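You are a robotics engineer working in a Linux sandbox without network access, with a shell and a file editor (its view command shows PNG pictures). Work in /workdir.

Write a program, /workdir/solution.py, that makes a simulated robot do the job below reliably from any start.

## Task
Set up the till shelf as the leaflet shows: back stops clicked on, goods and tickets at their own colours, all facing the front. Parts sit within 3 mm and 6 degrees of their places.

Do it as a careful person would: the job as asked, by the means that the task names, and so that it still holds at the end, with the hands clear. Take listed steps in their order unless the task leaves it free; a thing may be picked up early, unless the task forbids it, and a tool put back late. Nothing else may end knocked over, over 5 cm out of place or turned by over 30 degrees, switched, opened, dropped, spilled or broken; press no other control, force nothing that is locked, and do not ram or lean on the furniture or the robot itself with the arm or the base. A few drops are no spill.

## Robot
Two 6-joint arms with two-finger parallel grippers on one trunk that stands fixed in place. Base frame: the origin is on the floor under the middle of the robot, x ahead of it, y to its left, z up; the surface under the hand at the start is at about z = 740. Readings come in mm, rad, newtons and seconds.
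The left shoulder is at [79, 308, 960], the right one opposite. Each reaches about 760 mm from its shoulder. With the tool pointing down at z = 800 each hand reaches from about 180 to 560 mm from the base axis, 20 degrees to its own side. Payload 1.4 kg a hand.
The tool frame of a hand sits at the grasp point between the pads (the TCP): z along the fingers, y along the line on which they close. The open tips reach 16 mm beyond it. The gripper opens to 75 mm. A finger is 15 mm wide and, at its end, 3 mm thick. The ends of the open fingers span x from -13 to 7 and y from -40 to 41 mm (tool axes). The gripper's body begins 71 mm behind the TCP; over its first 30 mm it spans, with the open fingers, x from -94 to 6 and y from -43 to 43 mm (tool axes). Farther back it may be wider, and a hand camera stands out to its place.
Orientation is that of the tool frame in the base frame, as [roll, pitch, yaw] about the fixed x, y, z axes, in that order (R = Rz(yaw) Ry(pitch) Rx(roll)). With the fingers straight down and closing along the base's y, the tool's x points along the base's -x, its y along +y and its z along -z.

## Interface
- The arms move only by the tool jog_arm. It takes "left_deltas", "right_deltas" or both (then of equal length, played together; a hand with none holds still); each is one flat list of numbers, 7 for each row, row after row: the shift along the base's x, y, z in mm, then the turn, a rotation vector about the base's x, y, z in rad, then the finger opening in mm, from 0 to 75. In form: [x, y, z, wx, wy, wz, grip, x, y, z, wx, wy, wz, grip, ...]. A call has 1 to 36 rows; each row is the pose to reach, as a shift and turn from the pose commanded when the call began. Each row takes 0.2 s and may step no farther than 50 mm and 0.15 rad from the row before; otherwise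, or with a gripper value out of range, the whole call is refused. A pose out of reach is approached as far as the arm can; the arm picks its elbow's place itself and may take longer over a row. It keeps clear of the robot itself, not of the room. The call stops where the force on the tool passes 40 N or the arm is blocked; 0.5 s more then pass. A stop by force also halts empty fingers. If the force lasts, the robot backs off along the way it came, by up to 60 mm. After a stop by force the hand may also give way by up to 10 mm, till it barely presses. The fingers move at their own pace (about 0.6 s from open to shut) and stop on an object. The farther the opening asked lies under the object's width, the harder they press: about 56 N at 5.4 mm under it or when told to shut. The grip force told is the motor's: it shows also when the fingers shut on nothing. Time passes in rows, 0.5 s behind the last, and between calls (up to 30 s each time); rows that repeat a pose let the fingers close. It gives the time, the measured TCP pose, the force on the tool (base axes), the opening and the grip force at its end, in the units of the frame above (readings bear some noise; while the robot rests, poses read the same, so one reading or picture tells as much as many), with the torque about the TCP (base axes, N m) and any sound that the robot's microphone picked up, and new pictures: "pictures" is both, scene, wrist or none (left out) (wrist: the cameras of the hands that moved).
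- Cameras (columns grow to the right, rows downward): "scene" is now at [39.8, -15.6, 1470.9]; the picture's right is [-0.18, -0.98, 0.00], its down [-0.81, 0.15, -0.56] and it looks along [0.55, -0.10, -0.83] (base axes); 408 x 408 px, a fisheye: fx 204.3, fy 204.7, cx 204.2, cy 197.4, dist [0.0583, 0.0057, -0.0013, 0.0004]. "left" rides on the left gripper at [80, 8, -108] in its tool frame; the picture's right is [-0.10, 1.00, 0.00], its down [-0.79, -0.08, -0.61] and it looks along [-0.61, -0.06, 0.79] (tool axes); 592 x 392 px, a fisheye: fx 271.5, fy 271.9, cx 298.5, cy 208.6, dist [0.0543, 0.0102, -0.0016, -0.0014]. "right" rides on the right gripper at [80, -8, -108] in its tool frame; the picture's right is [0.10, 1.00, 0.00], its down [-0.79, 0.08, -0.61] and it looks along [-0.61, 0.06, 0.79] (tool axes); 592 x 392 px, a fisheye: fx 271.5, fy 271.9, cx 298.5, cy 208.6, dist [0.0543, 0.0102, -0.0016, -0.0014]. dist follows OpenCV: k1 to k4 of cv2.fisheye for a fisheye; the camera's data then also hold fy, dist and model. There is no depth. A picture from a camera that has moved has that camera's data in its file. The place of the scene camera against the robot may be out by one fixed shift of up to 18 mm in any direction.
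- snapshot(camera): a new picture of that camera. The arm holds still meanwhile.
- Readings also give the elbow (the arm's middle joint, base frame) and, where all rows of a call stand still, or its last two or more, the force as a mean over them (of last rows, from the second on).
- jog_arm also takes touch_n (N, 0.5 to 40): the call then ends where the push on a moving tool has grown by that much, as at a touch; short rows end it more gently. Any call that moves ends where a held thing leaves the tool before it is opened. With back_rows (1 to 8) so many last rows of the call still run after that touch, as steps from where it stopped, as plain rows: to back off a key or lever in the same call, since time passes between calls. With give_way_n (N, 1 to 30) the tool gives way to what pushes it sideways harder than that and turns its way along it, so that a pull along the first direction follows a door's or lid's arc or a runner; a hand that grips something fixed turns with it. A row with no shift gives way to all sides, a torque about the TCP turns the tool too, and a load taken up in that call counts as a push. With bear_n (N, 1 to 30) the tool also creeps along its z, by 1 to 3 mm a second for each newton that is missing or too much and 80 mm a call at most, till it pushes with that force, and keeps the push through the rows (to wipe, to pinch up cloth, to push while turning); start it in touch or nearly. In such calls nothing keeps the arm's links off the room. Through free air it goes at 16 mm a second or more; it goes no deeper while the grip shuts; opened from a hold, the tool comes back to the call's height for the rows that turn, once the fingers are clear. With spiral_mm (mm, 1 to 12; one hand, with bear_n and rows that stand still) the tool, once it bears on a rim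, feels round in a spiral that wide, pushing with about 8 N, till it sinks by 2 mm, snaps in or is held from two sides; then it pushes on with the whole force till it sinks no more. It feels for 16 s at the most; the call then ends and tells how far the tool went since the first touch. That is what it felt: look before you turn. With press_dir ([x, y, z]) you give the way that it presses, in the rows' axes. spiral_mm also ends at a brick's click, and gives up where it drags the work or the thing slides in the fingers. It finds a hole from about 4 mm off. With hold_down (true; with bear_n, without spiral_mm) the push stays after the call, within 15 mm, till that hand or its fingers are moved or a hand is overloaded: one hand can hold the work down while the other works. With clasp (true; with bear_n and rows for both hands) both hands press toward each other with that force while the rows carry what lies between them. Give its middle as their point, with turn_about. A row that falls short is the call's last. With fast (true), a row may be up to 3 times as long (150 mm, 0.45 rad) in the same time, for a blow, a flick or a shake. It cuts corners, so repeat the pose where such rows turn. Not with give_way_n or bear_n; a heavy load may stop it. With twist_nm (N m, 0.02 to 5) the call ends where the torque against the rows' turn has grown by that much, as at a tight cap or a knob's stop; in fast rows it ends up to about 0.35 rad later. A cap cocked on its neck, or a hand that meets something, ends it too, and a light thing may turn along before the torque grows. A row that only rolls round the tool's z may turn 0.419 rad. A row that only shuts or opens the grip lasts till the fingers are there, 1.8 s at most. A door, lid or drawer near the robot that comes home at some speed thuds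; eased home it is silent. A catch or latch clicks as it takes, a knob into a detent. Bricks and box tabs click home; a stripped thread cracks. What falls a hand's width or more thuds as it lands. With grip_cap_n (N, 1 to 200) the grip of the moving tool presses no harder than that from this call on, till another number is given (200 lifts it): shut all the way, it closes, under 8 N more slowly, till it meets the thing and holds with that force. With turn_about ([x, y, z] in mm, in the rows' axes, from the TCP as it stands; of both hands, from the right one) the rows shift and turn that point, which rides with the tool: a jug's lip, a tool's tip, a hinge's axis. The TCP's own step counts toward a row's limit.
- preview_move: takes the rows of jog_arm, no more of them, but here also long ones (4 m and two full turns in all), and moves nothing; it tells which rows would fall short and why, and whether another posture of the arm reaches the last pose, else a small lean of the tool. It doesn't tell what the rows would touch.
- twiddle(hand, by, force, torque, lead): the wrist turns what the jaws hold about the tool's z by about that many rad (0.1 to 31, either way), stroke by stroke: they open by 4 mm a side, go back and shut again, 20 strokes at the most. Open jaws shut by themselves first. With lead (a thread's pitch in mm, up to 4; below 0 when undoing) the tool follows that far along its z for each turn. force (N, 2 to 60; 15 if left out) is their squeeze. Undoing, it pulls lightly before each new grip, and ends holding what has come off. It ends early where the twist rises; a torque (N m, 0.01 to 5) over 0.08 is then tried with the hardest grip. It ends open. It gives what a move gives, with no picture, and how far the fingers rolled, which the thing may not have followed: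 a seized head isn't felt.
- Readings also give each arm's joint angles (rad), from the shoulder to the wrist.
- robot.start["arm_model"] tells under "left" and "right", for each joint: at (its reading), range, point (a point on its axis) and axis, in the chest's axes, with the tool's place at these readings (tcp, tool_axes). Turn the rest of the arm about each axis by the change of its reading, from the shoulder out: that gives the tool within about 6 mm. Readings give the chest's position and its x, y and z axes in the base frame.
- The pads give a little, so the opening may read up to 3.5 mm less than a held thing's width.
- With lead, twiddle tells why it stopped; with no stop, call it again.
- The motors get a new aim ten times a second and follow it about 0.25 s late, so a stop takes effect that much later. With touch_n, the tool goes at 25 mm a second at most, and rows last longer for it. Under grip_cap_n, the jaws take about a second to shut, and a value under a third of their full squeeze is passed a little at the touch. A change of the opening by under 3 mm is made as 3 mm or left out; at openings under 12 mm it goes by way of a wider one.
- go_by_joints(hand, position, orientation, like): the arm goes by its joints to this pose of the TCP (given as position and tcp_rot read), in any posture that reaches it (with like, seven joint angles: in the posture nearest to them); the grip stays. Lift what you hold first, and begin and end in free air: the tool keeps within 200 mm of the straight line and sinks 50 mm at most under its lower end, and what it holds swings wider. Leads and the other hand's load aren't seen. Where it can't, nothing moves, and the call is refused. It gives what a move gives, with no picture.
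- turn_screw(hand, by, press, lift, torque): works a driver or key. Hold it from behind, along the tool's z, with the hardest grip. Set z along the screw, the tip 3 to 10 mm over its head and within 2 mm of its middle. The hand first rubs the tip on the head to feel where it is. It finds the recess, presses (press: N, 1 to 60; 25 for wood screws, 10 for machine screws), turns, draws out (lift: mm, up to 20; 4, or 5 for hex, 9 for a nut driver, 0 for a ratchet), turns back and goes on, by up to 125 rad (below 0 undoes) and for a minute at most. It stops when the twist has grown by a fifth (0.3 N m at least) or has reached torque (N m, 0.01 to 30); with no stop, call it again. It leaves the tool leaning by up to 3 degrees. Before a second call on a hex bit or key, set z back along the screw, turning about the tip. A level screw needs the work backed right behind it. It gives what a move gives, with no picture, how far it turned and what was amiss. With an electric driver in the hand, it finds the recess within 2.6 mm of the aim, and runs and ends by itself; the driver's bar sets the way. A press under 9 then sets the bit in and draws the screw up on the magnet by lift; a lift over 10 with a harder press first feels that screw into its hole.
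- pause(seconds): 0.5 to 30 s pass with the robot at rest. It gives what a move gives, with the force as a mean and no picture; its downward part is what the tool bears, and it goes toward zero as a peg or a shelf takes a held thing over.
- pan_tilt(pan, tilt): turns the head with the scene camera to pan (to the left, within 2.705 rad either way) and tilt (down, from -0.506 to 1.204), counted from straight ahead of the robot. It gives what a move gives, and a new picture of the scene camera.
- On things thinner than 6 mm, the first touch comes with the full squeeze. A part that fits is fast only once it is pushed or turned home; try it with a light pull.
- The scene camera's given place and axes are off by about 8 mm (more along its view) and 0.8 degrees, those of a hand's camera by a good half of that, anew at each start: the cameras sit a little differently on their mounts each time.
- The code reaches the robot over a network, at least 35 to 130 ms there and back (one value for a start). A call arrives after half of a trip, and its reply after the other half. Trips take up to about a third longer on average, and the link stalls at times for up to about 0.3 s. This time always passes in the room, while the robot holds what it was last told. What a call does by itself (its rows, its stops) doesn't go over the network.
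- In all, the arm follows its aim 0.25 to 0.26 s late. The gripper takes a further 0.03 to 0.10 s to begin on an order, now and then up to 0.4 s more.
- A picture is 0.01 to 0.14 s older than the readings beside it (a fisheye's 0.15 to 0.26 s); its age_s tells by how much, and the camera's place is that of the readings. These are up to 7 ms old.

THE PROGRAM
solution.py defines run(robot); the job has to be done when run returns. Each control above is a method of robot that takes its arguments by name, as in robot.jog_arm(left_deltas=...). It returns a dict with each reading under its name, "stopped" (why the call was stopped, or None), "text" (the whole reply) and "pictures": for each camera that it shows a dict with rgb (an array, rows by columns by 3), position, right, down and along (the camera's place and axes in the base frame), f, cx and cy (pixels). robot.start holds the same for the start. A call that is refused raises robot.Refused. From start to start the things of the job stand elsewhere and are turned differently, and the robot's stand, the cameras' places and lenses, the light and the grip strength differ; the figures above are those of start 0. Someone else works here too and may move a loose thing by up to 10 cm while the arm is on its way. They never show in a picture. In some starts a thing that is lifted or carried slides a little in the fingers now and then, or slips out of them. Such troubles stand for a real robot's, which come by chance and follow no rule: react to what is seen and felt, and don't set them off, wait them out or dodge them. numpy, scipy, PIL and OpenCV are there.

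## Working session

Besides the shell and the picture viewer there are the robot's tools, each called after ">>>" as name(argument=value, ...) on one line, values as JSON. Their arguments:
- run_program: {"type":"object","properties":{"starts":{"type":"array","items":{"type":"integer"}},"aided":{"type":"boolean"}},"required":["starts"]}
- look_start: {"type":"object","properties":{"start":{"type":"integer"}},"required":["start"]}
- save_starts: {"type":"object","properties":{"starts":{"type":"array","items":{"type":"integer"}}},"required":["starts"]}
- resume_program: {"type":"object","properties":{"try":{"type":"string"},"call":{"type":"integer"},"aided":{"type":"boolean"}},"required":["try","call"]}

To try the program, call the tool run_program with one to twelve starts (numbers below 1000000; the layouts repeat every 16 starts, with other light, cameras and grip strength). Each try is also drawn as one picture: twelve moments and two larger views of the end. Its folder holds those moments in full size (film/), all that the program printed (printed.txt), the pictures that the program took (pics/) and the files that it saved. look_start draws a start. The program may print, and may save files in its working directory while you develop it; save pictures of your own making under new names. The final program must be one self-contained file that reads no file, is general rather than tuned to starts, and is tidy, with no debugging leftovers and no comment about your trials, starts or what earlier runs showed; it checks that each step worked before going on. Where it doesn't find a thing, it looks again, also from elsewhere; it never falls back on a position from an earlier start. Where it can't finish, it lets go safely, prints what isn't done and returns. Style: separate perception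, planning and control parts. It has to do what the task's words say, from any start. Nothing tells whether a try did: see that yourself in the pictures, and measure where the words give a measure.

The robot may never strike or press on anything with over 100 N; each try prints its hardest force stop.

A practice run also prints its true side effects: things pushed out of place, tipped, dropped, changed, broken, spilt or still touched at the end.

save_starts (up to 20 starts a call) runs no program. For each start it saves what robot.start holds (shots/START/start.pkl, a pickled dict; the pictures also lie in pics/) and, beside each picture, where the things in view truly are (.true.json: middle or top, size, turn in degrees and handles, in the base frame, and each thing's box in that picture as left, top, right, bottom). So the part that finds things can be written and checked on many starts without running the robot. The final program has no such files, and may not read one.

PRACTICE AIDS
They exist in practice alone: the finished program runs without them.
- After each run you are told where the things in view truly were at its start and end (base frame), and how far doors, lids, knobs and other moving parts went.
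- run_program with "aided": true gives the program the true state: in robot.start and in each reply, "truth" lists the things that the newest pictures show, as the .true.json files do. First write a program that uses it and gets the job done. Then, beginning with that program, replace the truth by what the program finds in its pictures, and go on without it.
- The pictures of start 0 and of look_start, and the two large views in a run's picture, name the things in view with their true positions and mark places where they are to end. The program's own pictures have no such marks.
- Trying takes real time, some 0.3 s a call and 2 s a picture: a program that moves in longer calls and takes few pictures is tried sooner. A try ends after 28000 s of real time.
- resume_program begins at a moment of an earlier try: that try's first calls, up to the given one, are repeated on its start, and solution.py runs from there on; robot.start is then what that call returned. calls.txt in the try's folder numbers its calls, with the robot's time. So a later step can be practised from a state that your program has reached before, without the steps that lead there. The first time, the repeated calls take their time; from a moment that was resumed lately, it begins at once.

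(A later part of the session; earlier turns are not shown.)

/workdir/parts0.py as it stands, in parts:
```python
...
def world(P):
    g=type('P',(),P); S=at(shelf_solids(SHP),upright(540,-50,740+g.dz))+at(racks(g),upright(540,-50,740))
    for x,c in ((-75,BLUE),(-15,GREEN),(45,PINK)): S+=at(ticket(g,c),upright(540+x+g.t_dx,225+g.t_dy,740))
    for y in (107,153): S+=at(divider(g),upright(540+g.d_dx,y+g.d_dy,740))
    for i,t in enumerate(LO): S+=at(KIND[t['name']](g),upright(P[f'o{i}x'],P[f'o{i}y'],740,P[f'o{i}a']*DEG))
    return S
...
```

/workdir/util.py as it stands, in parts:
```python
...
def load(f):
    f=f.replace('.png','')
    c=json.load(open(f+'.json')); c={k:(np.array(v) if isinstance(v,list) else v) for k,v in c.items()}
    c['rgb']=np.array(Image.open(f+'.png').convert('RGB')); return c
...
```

View /workdir/tmp/a.png

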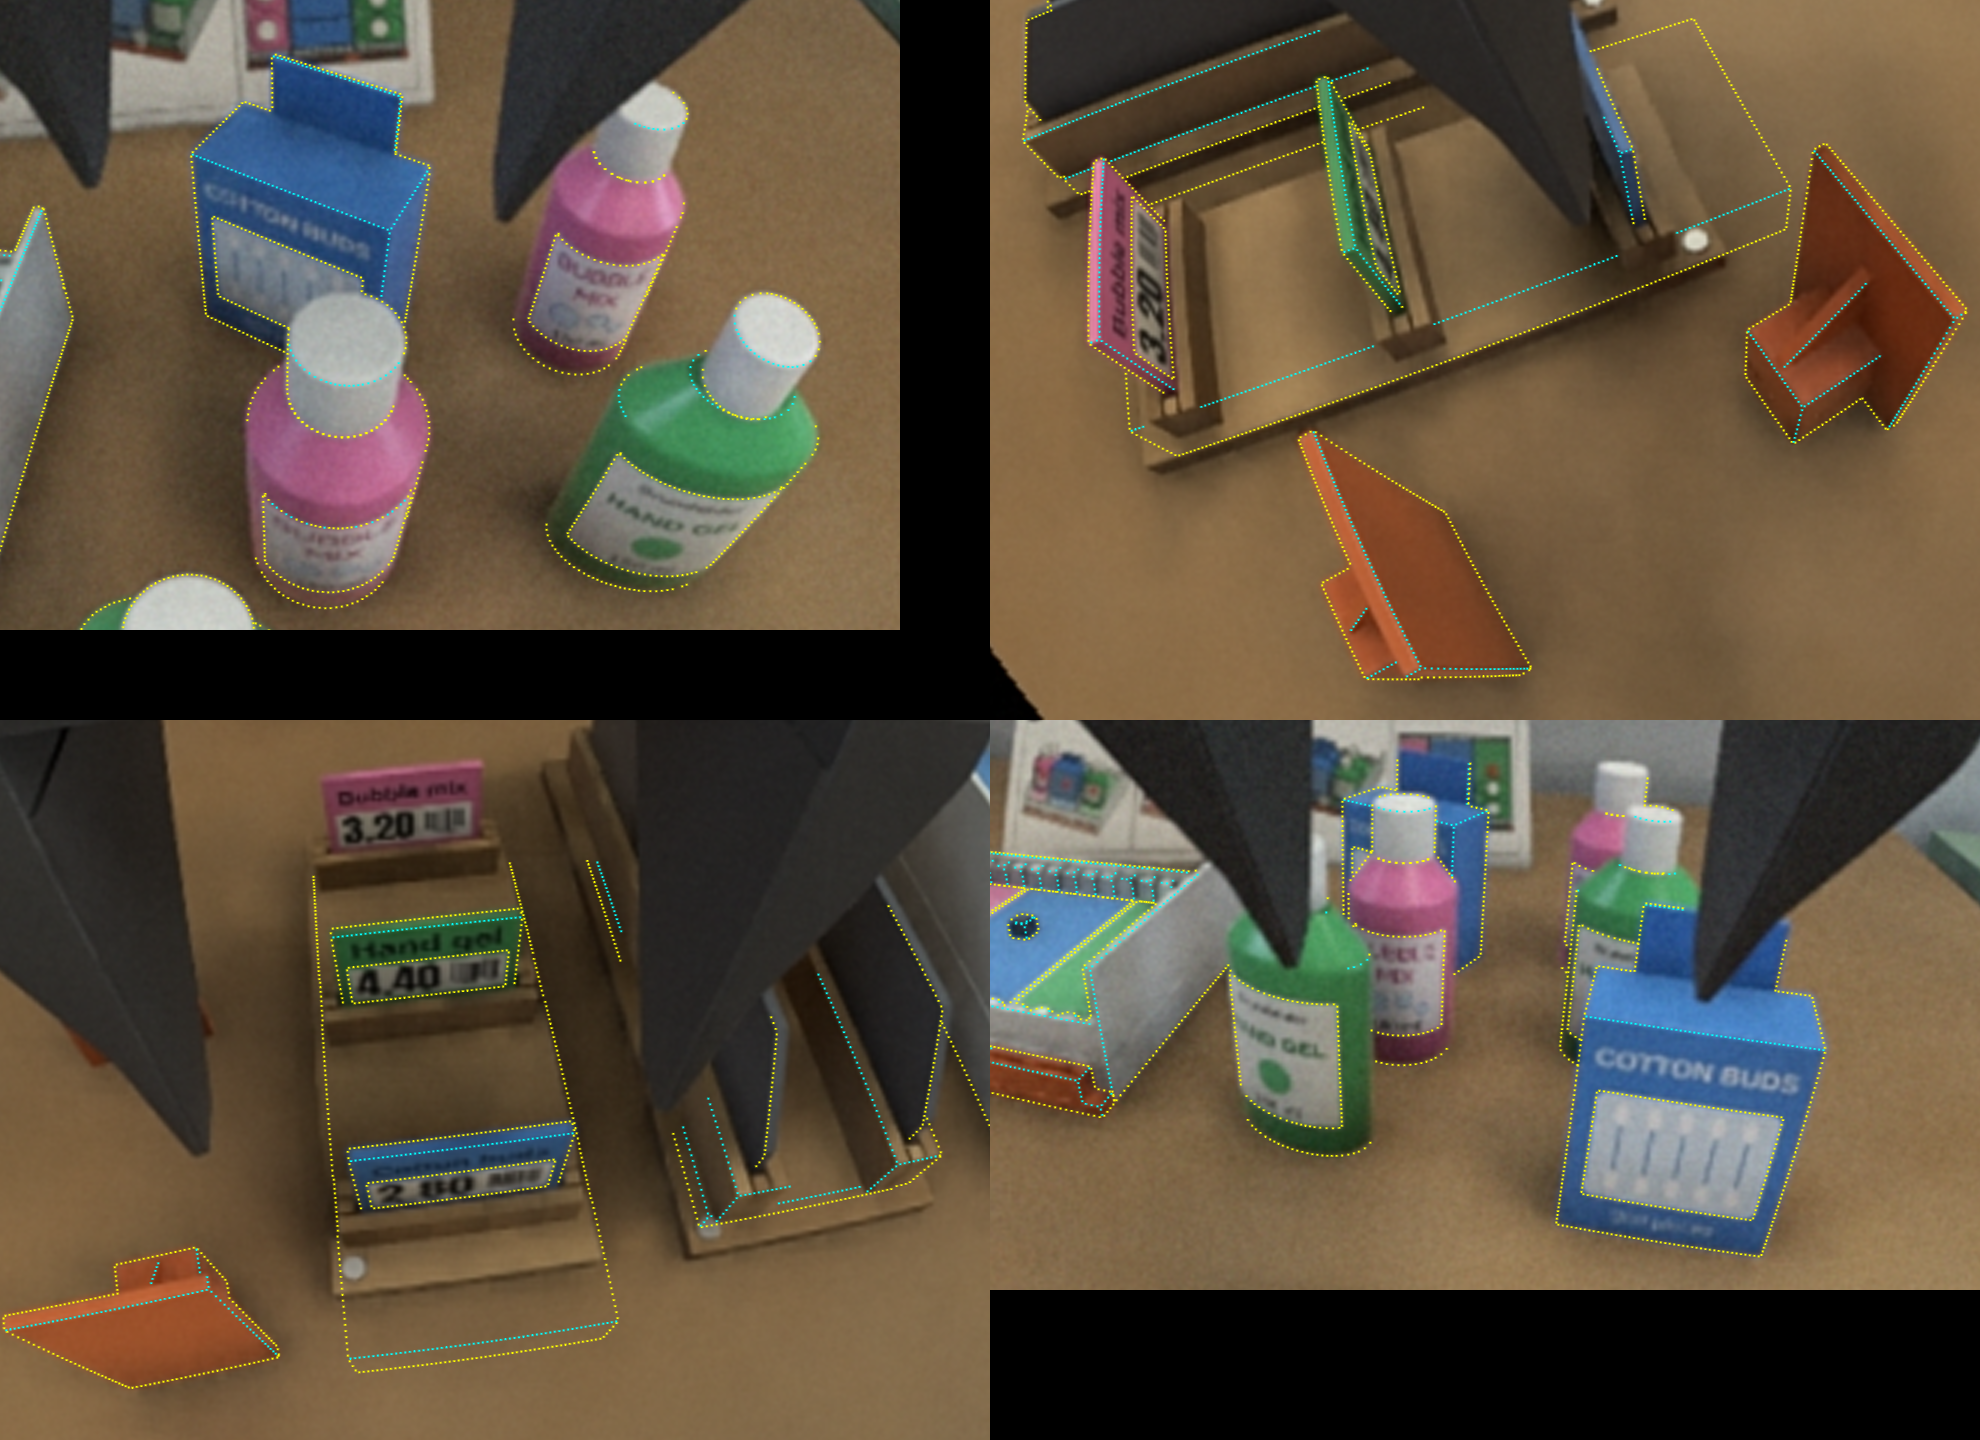

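```bash
cd /workdir
python tmp/t3.py; python kin.py | tail -34; grep -n "go(\|for \|def " runs/005_start0/solution.py | tail -25
```

```text
3 005_right 5 007_right 7 010_right 9 013_right 11 015_right 13 018_right 16 022_right 17 023_right 19 026_right 22 cmd [0. 0. 0.] meas [-6.2 -5.3 -1.2] dq mrad [  6  28 -50  19  17  19] F [-4 -4 -1] true-read [-9.   2.8  3.8] [ 1.3 -0.6  0.8]
23 cmd [0. 2. 0.] meas [-2.9 -2.6  2.3] dq mrad [  8  30 -43  24  15  18] F [-4 -2  0] 
24 cmd [0. 4. 0.] meas [-2.   1.4  3.2] dq mrad [  6  28 -39  27  14  16] F [-4 -3  0] 
25 cmd [0. 6. 0.] meas [-0.7  3.3  4.3] dq mrad [  7  30 -40  32  15  18] F [-4 -4 -2] 
26 cmd [0. 8. 0.] meas [-0.8  5.1  4.2] dq mrad [  7  29 -37  29  15  18] F [-4 -4 -1] true-read [-8.   2.3  5.3] [ 1.4 -0.9  0.5]
27 cmd [ 0. 12.  0.] meas [-0.8 10.5  6. ] dq mrad [  6  31 -35  28  17  19] F [-4 -3  0] 
28 cmd [ 0. 16.  0.] meas [-1.1 13.   4.9] dq mrad [  7  33 -41  30  17  19] F [-5 -3  0] true-read [-8.   1.3  5.2] [ 1.4 -0.9  0.5]
29 cmd [ 0. 14.  0.] meas [-1.  13.2  5.4] dq mrad [  4  27 -29  22  14  14] F [-4 -3 -1] 
30 cmd [ 0. 12.  0.] meas [-0.4 12.5  5.5] dq mrad [  1  23 -22  20  11  10] F [-1 -2 -1] 
31 cmd [ 0. 10.  0.] meas [-0.3 11.7  5.2] dq mrad [ -1  19 -17  17   9   7] F [-1 -1  0] 
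32 cmd [0. 8. 0.] meas [ 0.3 11.1  5.4] dq mrad [-3 13 -7 12  8  5] F [-1  0  1] true-read [-9.3  5.6  4.9] [ 1.4 -0.9  0.8]
33 cmd [0. 6. 0.] meas [ 0.4 10.8  5.4] dq mrad [-6  9  1  7  6  1] F [0 1 1] 
34 cmd [0. 4. 0.] meas [-0.6  9.5  3.9] dq mrad [-8  5  4  2  3 -2] F [2 1 1] 
35 cmd [0. 0. 0.] meas [-2.2  4.4 -1.1] dq mrad [-8 -4  4 -4  1 -7] F [2 2 0] 
36 cmd [ 0. -4.  0.] meas [-1.7 -0.4 -3.3] dq mrad [ -7 -13  12 -10  -2 -13] F [3 2 1] true-read [-10.6   9.5   5.5] [ 1.5 -0.9  1.2]
37 cmd [0. 0. 2.] meas [-2.   0.1 -3.4] dq mrad [-1 -5 -9  5  2 -7] F [1 1 0] 
38 cmd [0. 0. 4.] meas [-2.1  0.2 -3.3] dq mrad [ -1  -7 -14  12   2  -7] F [2 0 1] 
39 cmd [0. 0. 6.] meas [-1.9  0.  -3.2] dq mrad [ -1  -9 -19  18   2  -6] F [1 0 0] 
40 cmd [0. 0. 8.] meas [-2.5 -0.2 -3.4] dq mrad [ -2 -12 -22  21   0  -8] F [-1  0 -1] true-read [-8.3  5.5  4.7] [ 1.5 -1.   0.6]
41 cmd [ 0.  0. 12.] meas [-3.3 -1.2 -2.5] dq mrad [ -1 -14 -29  25   1  -6] F [-2 -1 -2] 
42 cmd [ 0.  0. 16.] meas [-3.7 -1.7 -0.8] dq mrad [  0 -18 -30  23   1  -6] F [-1 -1 -1] true-read [-9.4  5.5  3. ] [ 1.4 -0.8  0.7]
43 cmd [ 0.  0. 14.] meas [-4.  -2.  -0.8] dq mrad [  0 -17 -22  12   0  -7] F [ 0  0 -2] 
44 cmd [ 0.  0. 12.] meas [-4.1 -1.5 -0.7] dq mrad [ -1 -14 -20   9   0  -7] F [-1  0 -1] 
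45 cmd [ 0.  0. 10.] meas [-4.2 -1.3 -0.7] dq mrad [ -1 -12 -15   3   1  -5] F [ 0  0 -1] 
46 cmd [0. 0. 8.] meas [-4.2 -1.2 -0.7] dq mrad [ -2 -10 -10  -4   1  -5] F [ 0  1 -1] true-read [-8.4  5.   4.5] [ 1.4 -0.8  0.6]
47 cmd [0. 0. 6.] meas [-3.9 -0.9 -0.6] dq mrad [ -2  -9  -4 -10  -1  -7] F [0 0 0] 
48 cmd [0. 0. 4.] meas [-2.4  0.1  0.1] dq mrad [-3 -7  1 -9 -2 -8] F [0 0 0] 
49 cmd [0. 0. 0.] meas [-0.2  0.9  0. ] dq mrad [-1 -3  7 -7  2 -5] F [2 2 0] 
50 cmd [ 0.  0. -4.] meas [ 0.5  1.5 -0.8] dq mrad [ -1   1  11 -10   1  -6] F [2 2 1] true-read [-9.   5.1  5.2] [ 1.4 -0.8  0.7]
51 cmd [2. 0. 0.] meas [ 0.1  0.5 -2.8] dq mrad [ -2   4 -19  15   0  -7] F [-1  0  0] 
52 cmd [4. 0. 0.] meas [ 0.3  0.4 -2.8] dq mrad [ -4  10 -29  18  -2 -11] F [-2 -1  0] 
53 cmd [6. 0. 0.] meas [ 1.3  0.8 -1.4] dq mrad [ -6  17 -35  20  -4 -13] F [-2 -2 -1] 
54 cmd [8. 0. 0.] meas [4.6 2.6 3.2] dq mrad [ -8  24 -33  24  -4 -14] F [-4 -3 -1] true-read [-11.5   4.8   2.1] [ 1.2 -0.5  0.8]
55 cmd [12.  0.  0.] meas [9.9 2.1 7.5] dq mrad [ -6  32 -33  25  -6 -15] F [-4 -3  0] 
56 cmd [16.  0.  0.] meas [14.   3.3  6.9] dq mrad [ -8  28 -29  24  -7 -16] F [-5 -3 -1] true-read [-12.    5.5   5.2] [ 1.4 -0.9  0.8]
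57 cmd [14.  0.  0.] meas [13.9  2.8  6.7] dq mrad [ -6  21 -17  18  -6 -12] F [-4 -2  0] 
58 cmd [12.  0.  0.] meas [13.7  2.9  6.8] dq mrad [ -4  14  -5  14  -5 -10] F [ 0 -1  0] 
59 cmd [10.  0.  0.] meas [13.5  3.   6.8] dq mrad [-2  9  3 13 -5 -9] F [2 2 1] 
60 cmd [8. 0. 0.] meas [12.2  3.   5.7] dq mrad [-2  1 13  5 -5 -7] F [3 2 0] true-read [-8.   5.7  5.7] [ 1.5 -1.1  0.7]
61 cmd [6. 0. 0.] meas [7.8 0.9 0.2] dq mrad [ 0 -4  6  3 -3 -4] F [2 1 1] 
62 cmd [4. 0. 0.] meas [ 3.9 -0.8 -4.7] dq mrad [  1 -10   2  -1  -2  -4] F [3 2 1] 
63 cmd [0. 0. 0.] meas [ -0.2  -2.6 -10.1] dq mrad [  4 -23   6  -4   0   1] F [4 2 1] 
64 cmd [-4.  0.  0.] meas [ -5.2  -4.2 -16.7] dq mrad [  6 -34   2  -2   3   6] F [4 3 0] true-read [-5.1  4.1  6.9] [ 1.6 -1.2  0.4]
65 cmd [-4.  0.  0.] meas [ -5.   -3.8 -15.7] dq mrad [  6 -32   1   0   2   4] F [ 5  4 -1] 
66 cmd [-4.  0.  0.] meas [ -5.1  -3.8 -15.7] dq mrad [  6 -32   0   0   2   4] F [4 3 0] 
67 cmd [-4.  0.  0.] meas [ -5.3  -3.7 -15.6] dq mrad [  5 -31  -1   0   3   5] F [5 3 0] 
68 cmd [-4.  0.  0.] meas [ -5.4  -3.6 -15.6] dq mrad [  5 -31  -1   0   3   4] F [4 2 0] 
69 cmd [0. 0. 0.] meas [ -4.1  -4.  -15.4] dq mrad [  0 -25  -8  -6 -14 -20] F [2 2 0] true-read [-8.9  4.   3.9] [ 1.4 -0.8 -0.1]
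70 cmd [0. 0. 0.] meas [ -2.7  -2.  -15. ] dq mrad [ -3 -31   3  -7 -17 -22] F [2 2 0] true-read [-9.4  3.7  3.9] [ 1.3 -0.7 -0.3]
71 cmd [0. 0. 0.] meas [ -2.5   1.1 -15.2] dq mrad [ -8 -40  17 -16 -17 -28] F [ 4  4 -1] true-read [-9.3  4.5  4.6] [ 1.2 -1.  -1.3]
72 cmd [0. 0. 0.] meas [ -2.    1.6 -14.8] dq mrad [ -2 -34   7   0  10  15] F [3 3 0] true-read [-9.6  5.1  4.2] [ 1.4 -0.7  0.9]
73 cmd [0. 0. 0.] meas [ -1.8   1.3 -14.4] dq mrad [  0 -27  -5  14  17  24] F [ 2  0 -1] true-read [-9.6  5.1  4. ] [ 1.3 -0.6  1.7]
74 cmd [0. 0. 0.] meas [ -4.1  -1.9 -14.6] dq mrad [  4 -16 -23  18  21  27] F [-1 -2 -2] true-read [-6.9  6.6  4.5] [ 1.7 -1.1  2.6]
75 cmd [0. 0. 0.] meas [-2.5 -2.7 -9.5] dq mrad [  7  -2 -31  27  22  31] F [-2 -2 -1] true-read [-8.9  2.9 -0.5] [ 1.3 -0.4  2.5]
76 cmd [0. 0. 0.] meas [-3.  -3.2 -9.1] dq mrad [ -2 -20   6 -20 -15 -14] F [ 1  1 -1] true-read [-7.7  3.9  4.4] [ 1.  -1.1  0.2]
77 cmd [0. 0. 0.] meas [-1.3 -2.2 -8.5] dq mrad [ -3 -23  13 -15 -13  16] F [ 4  2 -1] true-read [-8.9  5.4  4.4] [ 1.3 -0.8  0.7]
78 cmd [0. 0. 0.] meas [ -2.9  -1.2 -12.2] dq mrad [ -6 -29  10 -13 -12  22] F [4 3 0] true-read [-7.9  6.1  6. ] [ 0.7 -1.1  1.6]
79 cmd [0. 0. 0.] meas [ -3.   -0.8 -12.1] dq mrad [ -4 -25   2  -8 -11 -14] F [2 1 0] true-read [-8.7  6.2  4.6] [ 1.3 -0.8  0.6]
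80 cmd [0. 0. 0.] meas [ -3.1  -1.7 -12.2] dq mrad [ -2 -23  -2  -7  -8 -18] F [0 0 0] true-read [-8.9  6.7  4.5] [ 1.8 -0.9 -0.2]
81 cmd [0. 0. 0.] meas [ -4.   -3.  -12.5] dq mrad [  0 -15 -17   3  -7 -25] F [ 0  0 -1] true-read [-8.   6.2  4.5] [ 2.4 -0.9 -1.1]
82 cmd [0. 0. 0.] meas [ -4.3  -4.6 -12.2] dq mrad [  4  -9 -26   8  -3 -28] F [-3 -1 -1] true-read [-8.1  4.9  4.1] [ 2.4 -0.8 -1. ]
83 cmd [0. 0. 0.] meas [ -2.9  -3.4 -14.6] dq mrad [  5 -36  19 -27  12  23] F [3 3 0] true-read [-8.   2.8  7.3] [ 0.7 -0.5  1.3]
84 cmd [0. 0. 0.] meas [ -5.   -2.7 -15.9] dq mrad [  5 -31   8 -24  19  10] F [4 3 0] true-read [-6.1  2.9  4.2] [1.2 0.1 0.5]
85 cmd [0. 0. 0.] meas [ -6.1  -1.8 -17.9] dq mrad [  5 -38  17 -40  25  -3] F [4 3 0] true-read [-7.4  1.6  4.8] [1.4 0.6 0.6]
86 cmd [0. 0. 0.] meas [ -2.7  -1.8 -15.2] dq mrad [  0 -18 -28  31   1   4] F [ 0  0 -1] true-read [-8.4  4.8  4.2] [ 1.5 -1.1  0.7]
87 cmd [0. 0. 0.] meas [ 0.3 -1.  -4.1] dq mrad [ -3  -1 -21  29 -14  10] F [-2 -2  0] true-read [-12.9   3.1  -3.2] [ 0.9 -0.7  0.8]
88 cmd [0. 0. 0.] meas [ 5.6  2.7 14.8] dq mrad [ -4  32 -17  41 -14  19] F [-4 -2  0] true-read [-15.8   4.   -4.6] [ 0.3 -1.2  0.8]
89 cmd [0. 0. 0.] meas [3.  2.1 9.8] dq mrad [ -8  29 -26  39 -20  14] F [-4 -2 -1] true-read [-11.2   5.7   4.3] [ 1.2 -2.4  1.1]
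(array([ 0.097,  0.745,  1.295,  0.716,  1.085, -0.854]), np.float64(70.0473234613545)) [0.101, 0.724, 1.332, 0.675, 1.105, -0.834]
shelf 534 -50
   div1 [('left', 'fwd', 26, 'toR', 36, 'toL', None), ('right', 'fwd', 24, 'toR', None, 'toL', 34)]
   div2 [('left', 'fwd', 42, 'toR', 52, 'toL', None), ('right', 'fwd', 14, 'toR', 0, 'toL', 18)]
   stopP [('left', 'fwd', 34, 'toR', 60, 'toL', None), ('right', 'fwd', 40, 'toR', None, 'toL', 64)]
   stopB [('left', 'fwd', 38, 'toR', 52, 'toL', None), ('right', 'fwd', 24, 'toR', None, 'toL', 38)]
   stopG [('left', 'fwd', 58, 'toR', 68, 'toL', None), ('right', 'fwd', 18, 'toR', None, 'toL', 28)]
   tickG [('left', 'fwd', 30, 'toR', 30, 'toL', None), ('right', 'fwd', 0, 'toR', 0, 'toL', 0)]
   tickP [('left', 'fwd', 0, 'toR', 0, 'toL', None), ('right', 'fwd', 8, 'toR', None, 'toL', 6)]
   goodP [('left', 'fwd', 30, 'toR', 48, 'toL', None), ('right', 'fwd', 38, 'toR', None, 'toL', 54)]
   goodB [('left', 'fwd', 38, 'toR', 48, 'toL', None), ('right', 'fwd', 22, 'toR', None, 'toL', 34)]
   goodG [('left', 'fwd', 56, 'toR', 62, 'toL', None), ('right', 'fwd', 16, 'toR', None, 'toL', 24)]
shelf 534 -100
   div1 [('left', 'fwd', 36, 'toR', 46, 'toL', None), ('right', 'fwd', 18, 'toR', None, 'toL', 24)]
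   div2 [('left', 'fwd', 56, 'toR', 62, 'toL', None), ('right', 'fwd', 10, 'toR', 0, 'toL', 6)]
   stopP [('left', 'fwd', 42, 'toR', 66, 'toL', None), ('right', 'fwd', 32, 'toR', None, 'toL', 60)]
   stopB [('left', 'fwd', 50, 'toR', 62, 'toL', None), ('right', 'fwd', 18, 'toR', None, 'toL', 30)]
   stopG [('left', 'fwd', 76, 'toR', None, 'toL', None), ('right', 'fwd', 14, 'toR', 0, 'toL', 20)]
   tickG [('left', 'fwd', 48, 'toR', 40, 'toL', None), ('right', 'fwd', 0, 'toR', 0, 'toL', 0)]
   tickP [('left', 'fwd', 10, 'toR', 8, 'toL', None), ('right', 'fwd', 0, 'toR', None, 'toL', 0)]
   goodP [('left', 'fwd', 38, 'toR', 54, 'toL', None), ('right', 'fwd', 30, 'toR', None, 'toL', 48)]
   goodB [('left', 'fwd', 48, 'toR', 56, 'toL', None), ('right', 'fwd', 18, 'toR', None, 'toL', 26)]
   goodG [('left', 'fwd', 70, 'toR', 72, 'toL', None), ('right', 'fwd', 12, 'toR', 0, 'toL', 14)]
shelf 484 300
   div1 [('left', 'fwd', 0, 'toR', 0, 'toL', 0), ('right', 'fwd', None, 'toR', None, 'toL', None)]
   div2 [('left', 'fwd', 0, 'toR', 0, 'toL', 0), ('right', 'fwd', None, 'toR', None, 'toL', None)]
   stopP [('left', 'fwd', 4, 'toR', 0, 'toL', 0), ('right', 'fwd', None, 'toR', None, 'toL', None)]
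   stopB [('left', 'fwd', 0, 'toR', 0, 'toL', 0), ('right', 'fwd', None, 'toR', None, 'toL', None)]
   stopG [('left', 'fwd', 0, 'toR', 0, 'toL', 0), ('right', 'fwd', None, 'toR', None, 'toL', 80)]
   tickG [('left', 'fwd', 0, 'toR', 0, 'toL', 0), ('right', 'fwd', 68, 'toR', None, 'toL', 44)]
   tickP [('left', 'fwd', 0, 'toR', 0, 'toL', 0), ('right', 'fwd', None, 'toR', None, 'toL', None)]
   goodP [('left', 'fwd', 0, 'toR', 0, 'toL', 0), ('right', 'fwd', None, 'toR', None, 'toL', None)]
   goodB [('left', 'fwd', 0, 'toR', 0, 'toL', 0), ('right', 'fwd', None, 'toR', None, 'toL', None)]
   goodG [('left', 'fwd', 0, 'toR', 0, 'toL', 0), ('right', 'fwd', None, 'toR', None, 'toL', 70)]
26:        a = {s.side + '_deltas': [float(x) for x in rows]}
32:        LOG.append({'side':s.side,'cp':p,'cR':R,'pic':pics,**{k:v for k,v in r.items() if k!='pictures'}})
37:def run(robot):
39:    L.go([380, 330, 900], tool_R(0, 0)); R.go([340, -100, 930], tool_R(0, 0))
40:    for g in (75, 55, 40, 25, 10, 0):
41:        L.go(L.p, g=g, pics='wrist', hold=4); R.go(R.p, g=g, pics='wrist', hold=4)
42:    R.go([400, -150, 930], tool_R(70, 45), g=75)
43:    L.go([420, 130, 900], tool_R(0, 30), g=75)
44:    R.go([380, -60, 960], tool_R(90, 55), pics='both')
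45:    R.go([380, -20, 930], tool_R(90, 60), pics='wrist')
46:    L.go([420, 130, 900], tool_R(-90, 20), g=75)
47:    R.go([400, -30, 930], tool_R(90, 60), pics='wrist')
48:    L.go([400, 300, 950], tool_R(0, 20))
49:    R.go([420, -100, 930], tool_R(20, 30))
51:    R.go(c, tool_R(0, 35), pics='wrist')
52:    for ax in (1, 2, 0):
53:        for d in (2, 4, 6, 8, 12, 16, 14, 12, 10, 8, 6, 4, 0, -4):
54:            R.go(c + np.eye(3)[ax] * d, pics='wrist' if d in (16, 8, -4) else None, hold=0)
55:    for k in range(4):
57:    for yaw in (2, 4, 8, 6, 4, 0, -4):
58:        R.go(c, tool_R(yaw, 35), pics='wrist', hold=0)
59:    for sp in (2, 4, 8, 6, 4, 0, -4):
60:        R.go(c, tool_R(0, 35, sp), pics='wrist', hold=0)
61:    for t in (37, 39, 43, 41, 39, 35, 31):
62:        R.go(c, tool_R(0, t), pics='wrist', hold=0)
```

```bash
cd /workdir; cat > tmp/t7.py <<'E'
import sys; sys.path.insert(0,'/workdir')
import numpy as np, pickle, kin
from scipy.spatial.transform import Rotation as Rot
np.set_printoptions(precision=1,suppress=True,linewidth=170)
for run in ('004_start0','005_start0'):
    L=pickle.load(open(f'runs/{run}/log.pkl','rb'))
    for side in ('left','right'):
        D=[]
        for r in L:
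            if r['side']!=side: continue
            q=kin.ik(side,r[side+'_position'],Rot.from_euler('xyz',r[side+'_tcp_rot']).as_matrix())[0]
            if q is not None: D.append(1000*(q-np.delete(r[side+'_joint angles'],2)))
        D=np.array(D); print(run,side,len(D),D.mean(0),D.std(0))
print(L[30]['text']); print({k:v for k,v in L[30].items() if k!='text'})
s=pickle.load(open('shots/0/start.pkl','rb')); print(s['arm_model']['right']); print([k for k in s])
E
python tmp/t7.py; tail -5 runs/005_start0/calls.txt | cut -c1-200
```

```text
86 104.0 s jog_arm
87 104.9 s jog_arm
88 105.8 s jog_arm
89 106.6 s jog_arm
90 107.4 s jog_armTraceback (most recent call last):
  File "/workdir/tmp/t7.py", line 10, in <module>
    if r['side']!=side: continue
       ~^^^^^^^^
KeyError: 'side'
```

```bash
cd /workdir; sed -i "s/for run in ('004_start0','005_start0')/for run in ('005_start0',)/" tmp/t7.py; python tmp/t7.py
```

```text
005_start0 left 10 [ 0.2  0.2 -0.4  0.3 -0.6 -0.1] [0.5 0.4 0.7 0.8 0.8 0.4]
005_start0 right 80 [-0.1  0.2 -0.   0.2 -0.3 -0.1] [0.7 0.8 1.4 1.4 1.1 1. ]
time_s: 55.0
left_position: [404.7, 297.1, 944.9]
left_tcp_rot: [-3.128, 0.344, 3.128]
left_contact_force: [2.0, 0.2, 0.2]
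left_wrist_torque: [-0.01, -0.03, -0.07]
left_opening: 74.9
left_gripper_force: 0.1
left_joint angles: [0.002, 0.134, 0.0, 1.817, 0.846, 1.553, -0.012]
left_elbow: [114.9, 300.1, 1222.1]
right_position: [519.6, -37.5, 885.5]
right_tcp_rot: [3.126, 0.623, -3.138]
right_contact_force: [-1.2, -2.2, -0.9]
right_wrist_torque: [0.01, -0.02, 0.06]
right_opening: 75.0
right_gripper_force: 0.1
right_joint angles: [0.578, 0.7, 0.0, 1.321, 0.571, 1.88, 0.482]
right_elbow: [219.0, -196.0, 1161.9]
right joints allow a turn about the tool's z of: [1.571, -2.618]
chest position: [-0.0, 0.0, 959.9]
chest axes: [[1.0, 0.0, 0.0], [0.0, 1.0, 0.0], [0.0, 0.0, 1.0]]
head pan, tilt: [-0.18, 0.974]
{'side': 'right', 'cp': array([520., -38., 880.]), 'cR': array([[-0.8,  0. ,  0.6],
       [ 0. ,  1. ,  0. ],
       [-0.6,  0. , -0.8]]), 'pic': None, 'stopped': None, 'time_s': 55.0, 'left_position': [404.7, 297.1, 944.9], 'left_tcp_rot': [-3.128, 0.344, 3.128], 'left_contact_force': [2.0, 0.2, 0.2], 'left_wrist_torque': [-0.01, -0.03, -0.07], 'left_opening': 74.9, 'left_gripper_force': 0.1, 'left_joint angles': [0.002, 0.134, 0.0, 1.817, 0.846, 1.553, -0.012], 'left_elbow': [114.9, 300.1, 1222.1], 'right_position': [519.6, -37.5, 885.5], 'right_tcp_rot': [3.126, 0.623, -3.138], 'right_contact_force': [-1.2, -2.2, -0.9], 'right_wrist_torque': [0.01, -0.02, 0.06], 'right_opening': 75.0, 'right_gripper_force': 0.1, 'right_joint angles': [0.578, 0.7, 0.0, 1.321, 0.571, 1.88, 0.482], 'right_elbow': [219.0, -196.0, 1161.9], "right joints allow a turn about the tool's z of": [1.571, -2.618], 'chest position': [-0.0, 0.0, 959.9], 'chest axes': [[1.0, 0.0, 0.0], [0.0, 1.0, 0.0], [0.0, 0.0, 1.0]], 'head pan, tilt': [-0.18, 0.974]}
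{'at': [0.15656, 0.06737, 0.0, 1.82282, 1.25158, 1.5612, 0.14696], 'range': [[-2.58309, 3.01942], [-1.53589, 2.05949], [0.0, 0.0], [0.03491, 3.05433], [-1.53589, 1.53589], [0.03491, 3.10669], [-2.05949, 2.05949]], 'point': [[60.0, -300.0, -40.9], [79.8, -296.9, 0.0], [79.8, -296.9, 0.0], [97.3, -294.1, 263.4], [345.7, -254.9, 243.4], [384.7, -248.7, 169.4], [345.6, -254.6, 134.1]], 'axis': [[0.0, 0.0, 1.0], [-0.1559, 0.9878, 0.0], [0.0, 0.0, 0.0], [-0.1559, 0.9878, 0.0], [-0.1559, 0.9878, 0.0], [-0.9878, -0.1559, 0.0003], [-0.0018, 0.0094, -1.0]], 'slides': [False, False, False, False, False, False, False], 'tcp': [301.4, -253.8, 3.2], 'tool_axes': [[-1.0, -0.0096, 0.0017], [-0.0096, 0.9999, 0.0094], [-0.0018, 0.0094, -1.0]]}
['stopped', 'text', 'time_s', 'left_position', 'left_tcp_rot', 'left_contact_force', 'left_wrist_torque', 'left_opening', 'left_gripper_force', 'left_joint angles', 'left_elbow', 'right_position', 'right_tcp_rot', 'right_contact_force', 'right_wrist_torque', 'right_opening', 'right_gripper_force', 'right_joint angles', 'right_elbow', 'chest position', 'chest axes', 'head pan, tilt', 'pictures', 'arm_model']
```

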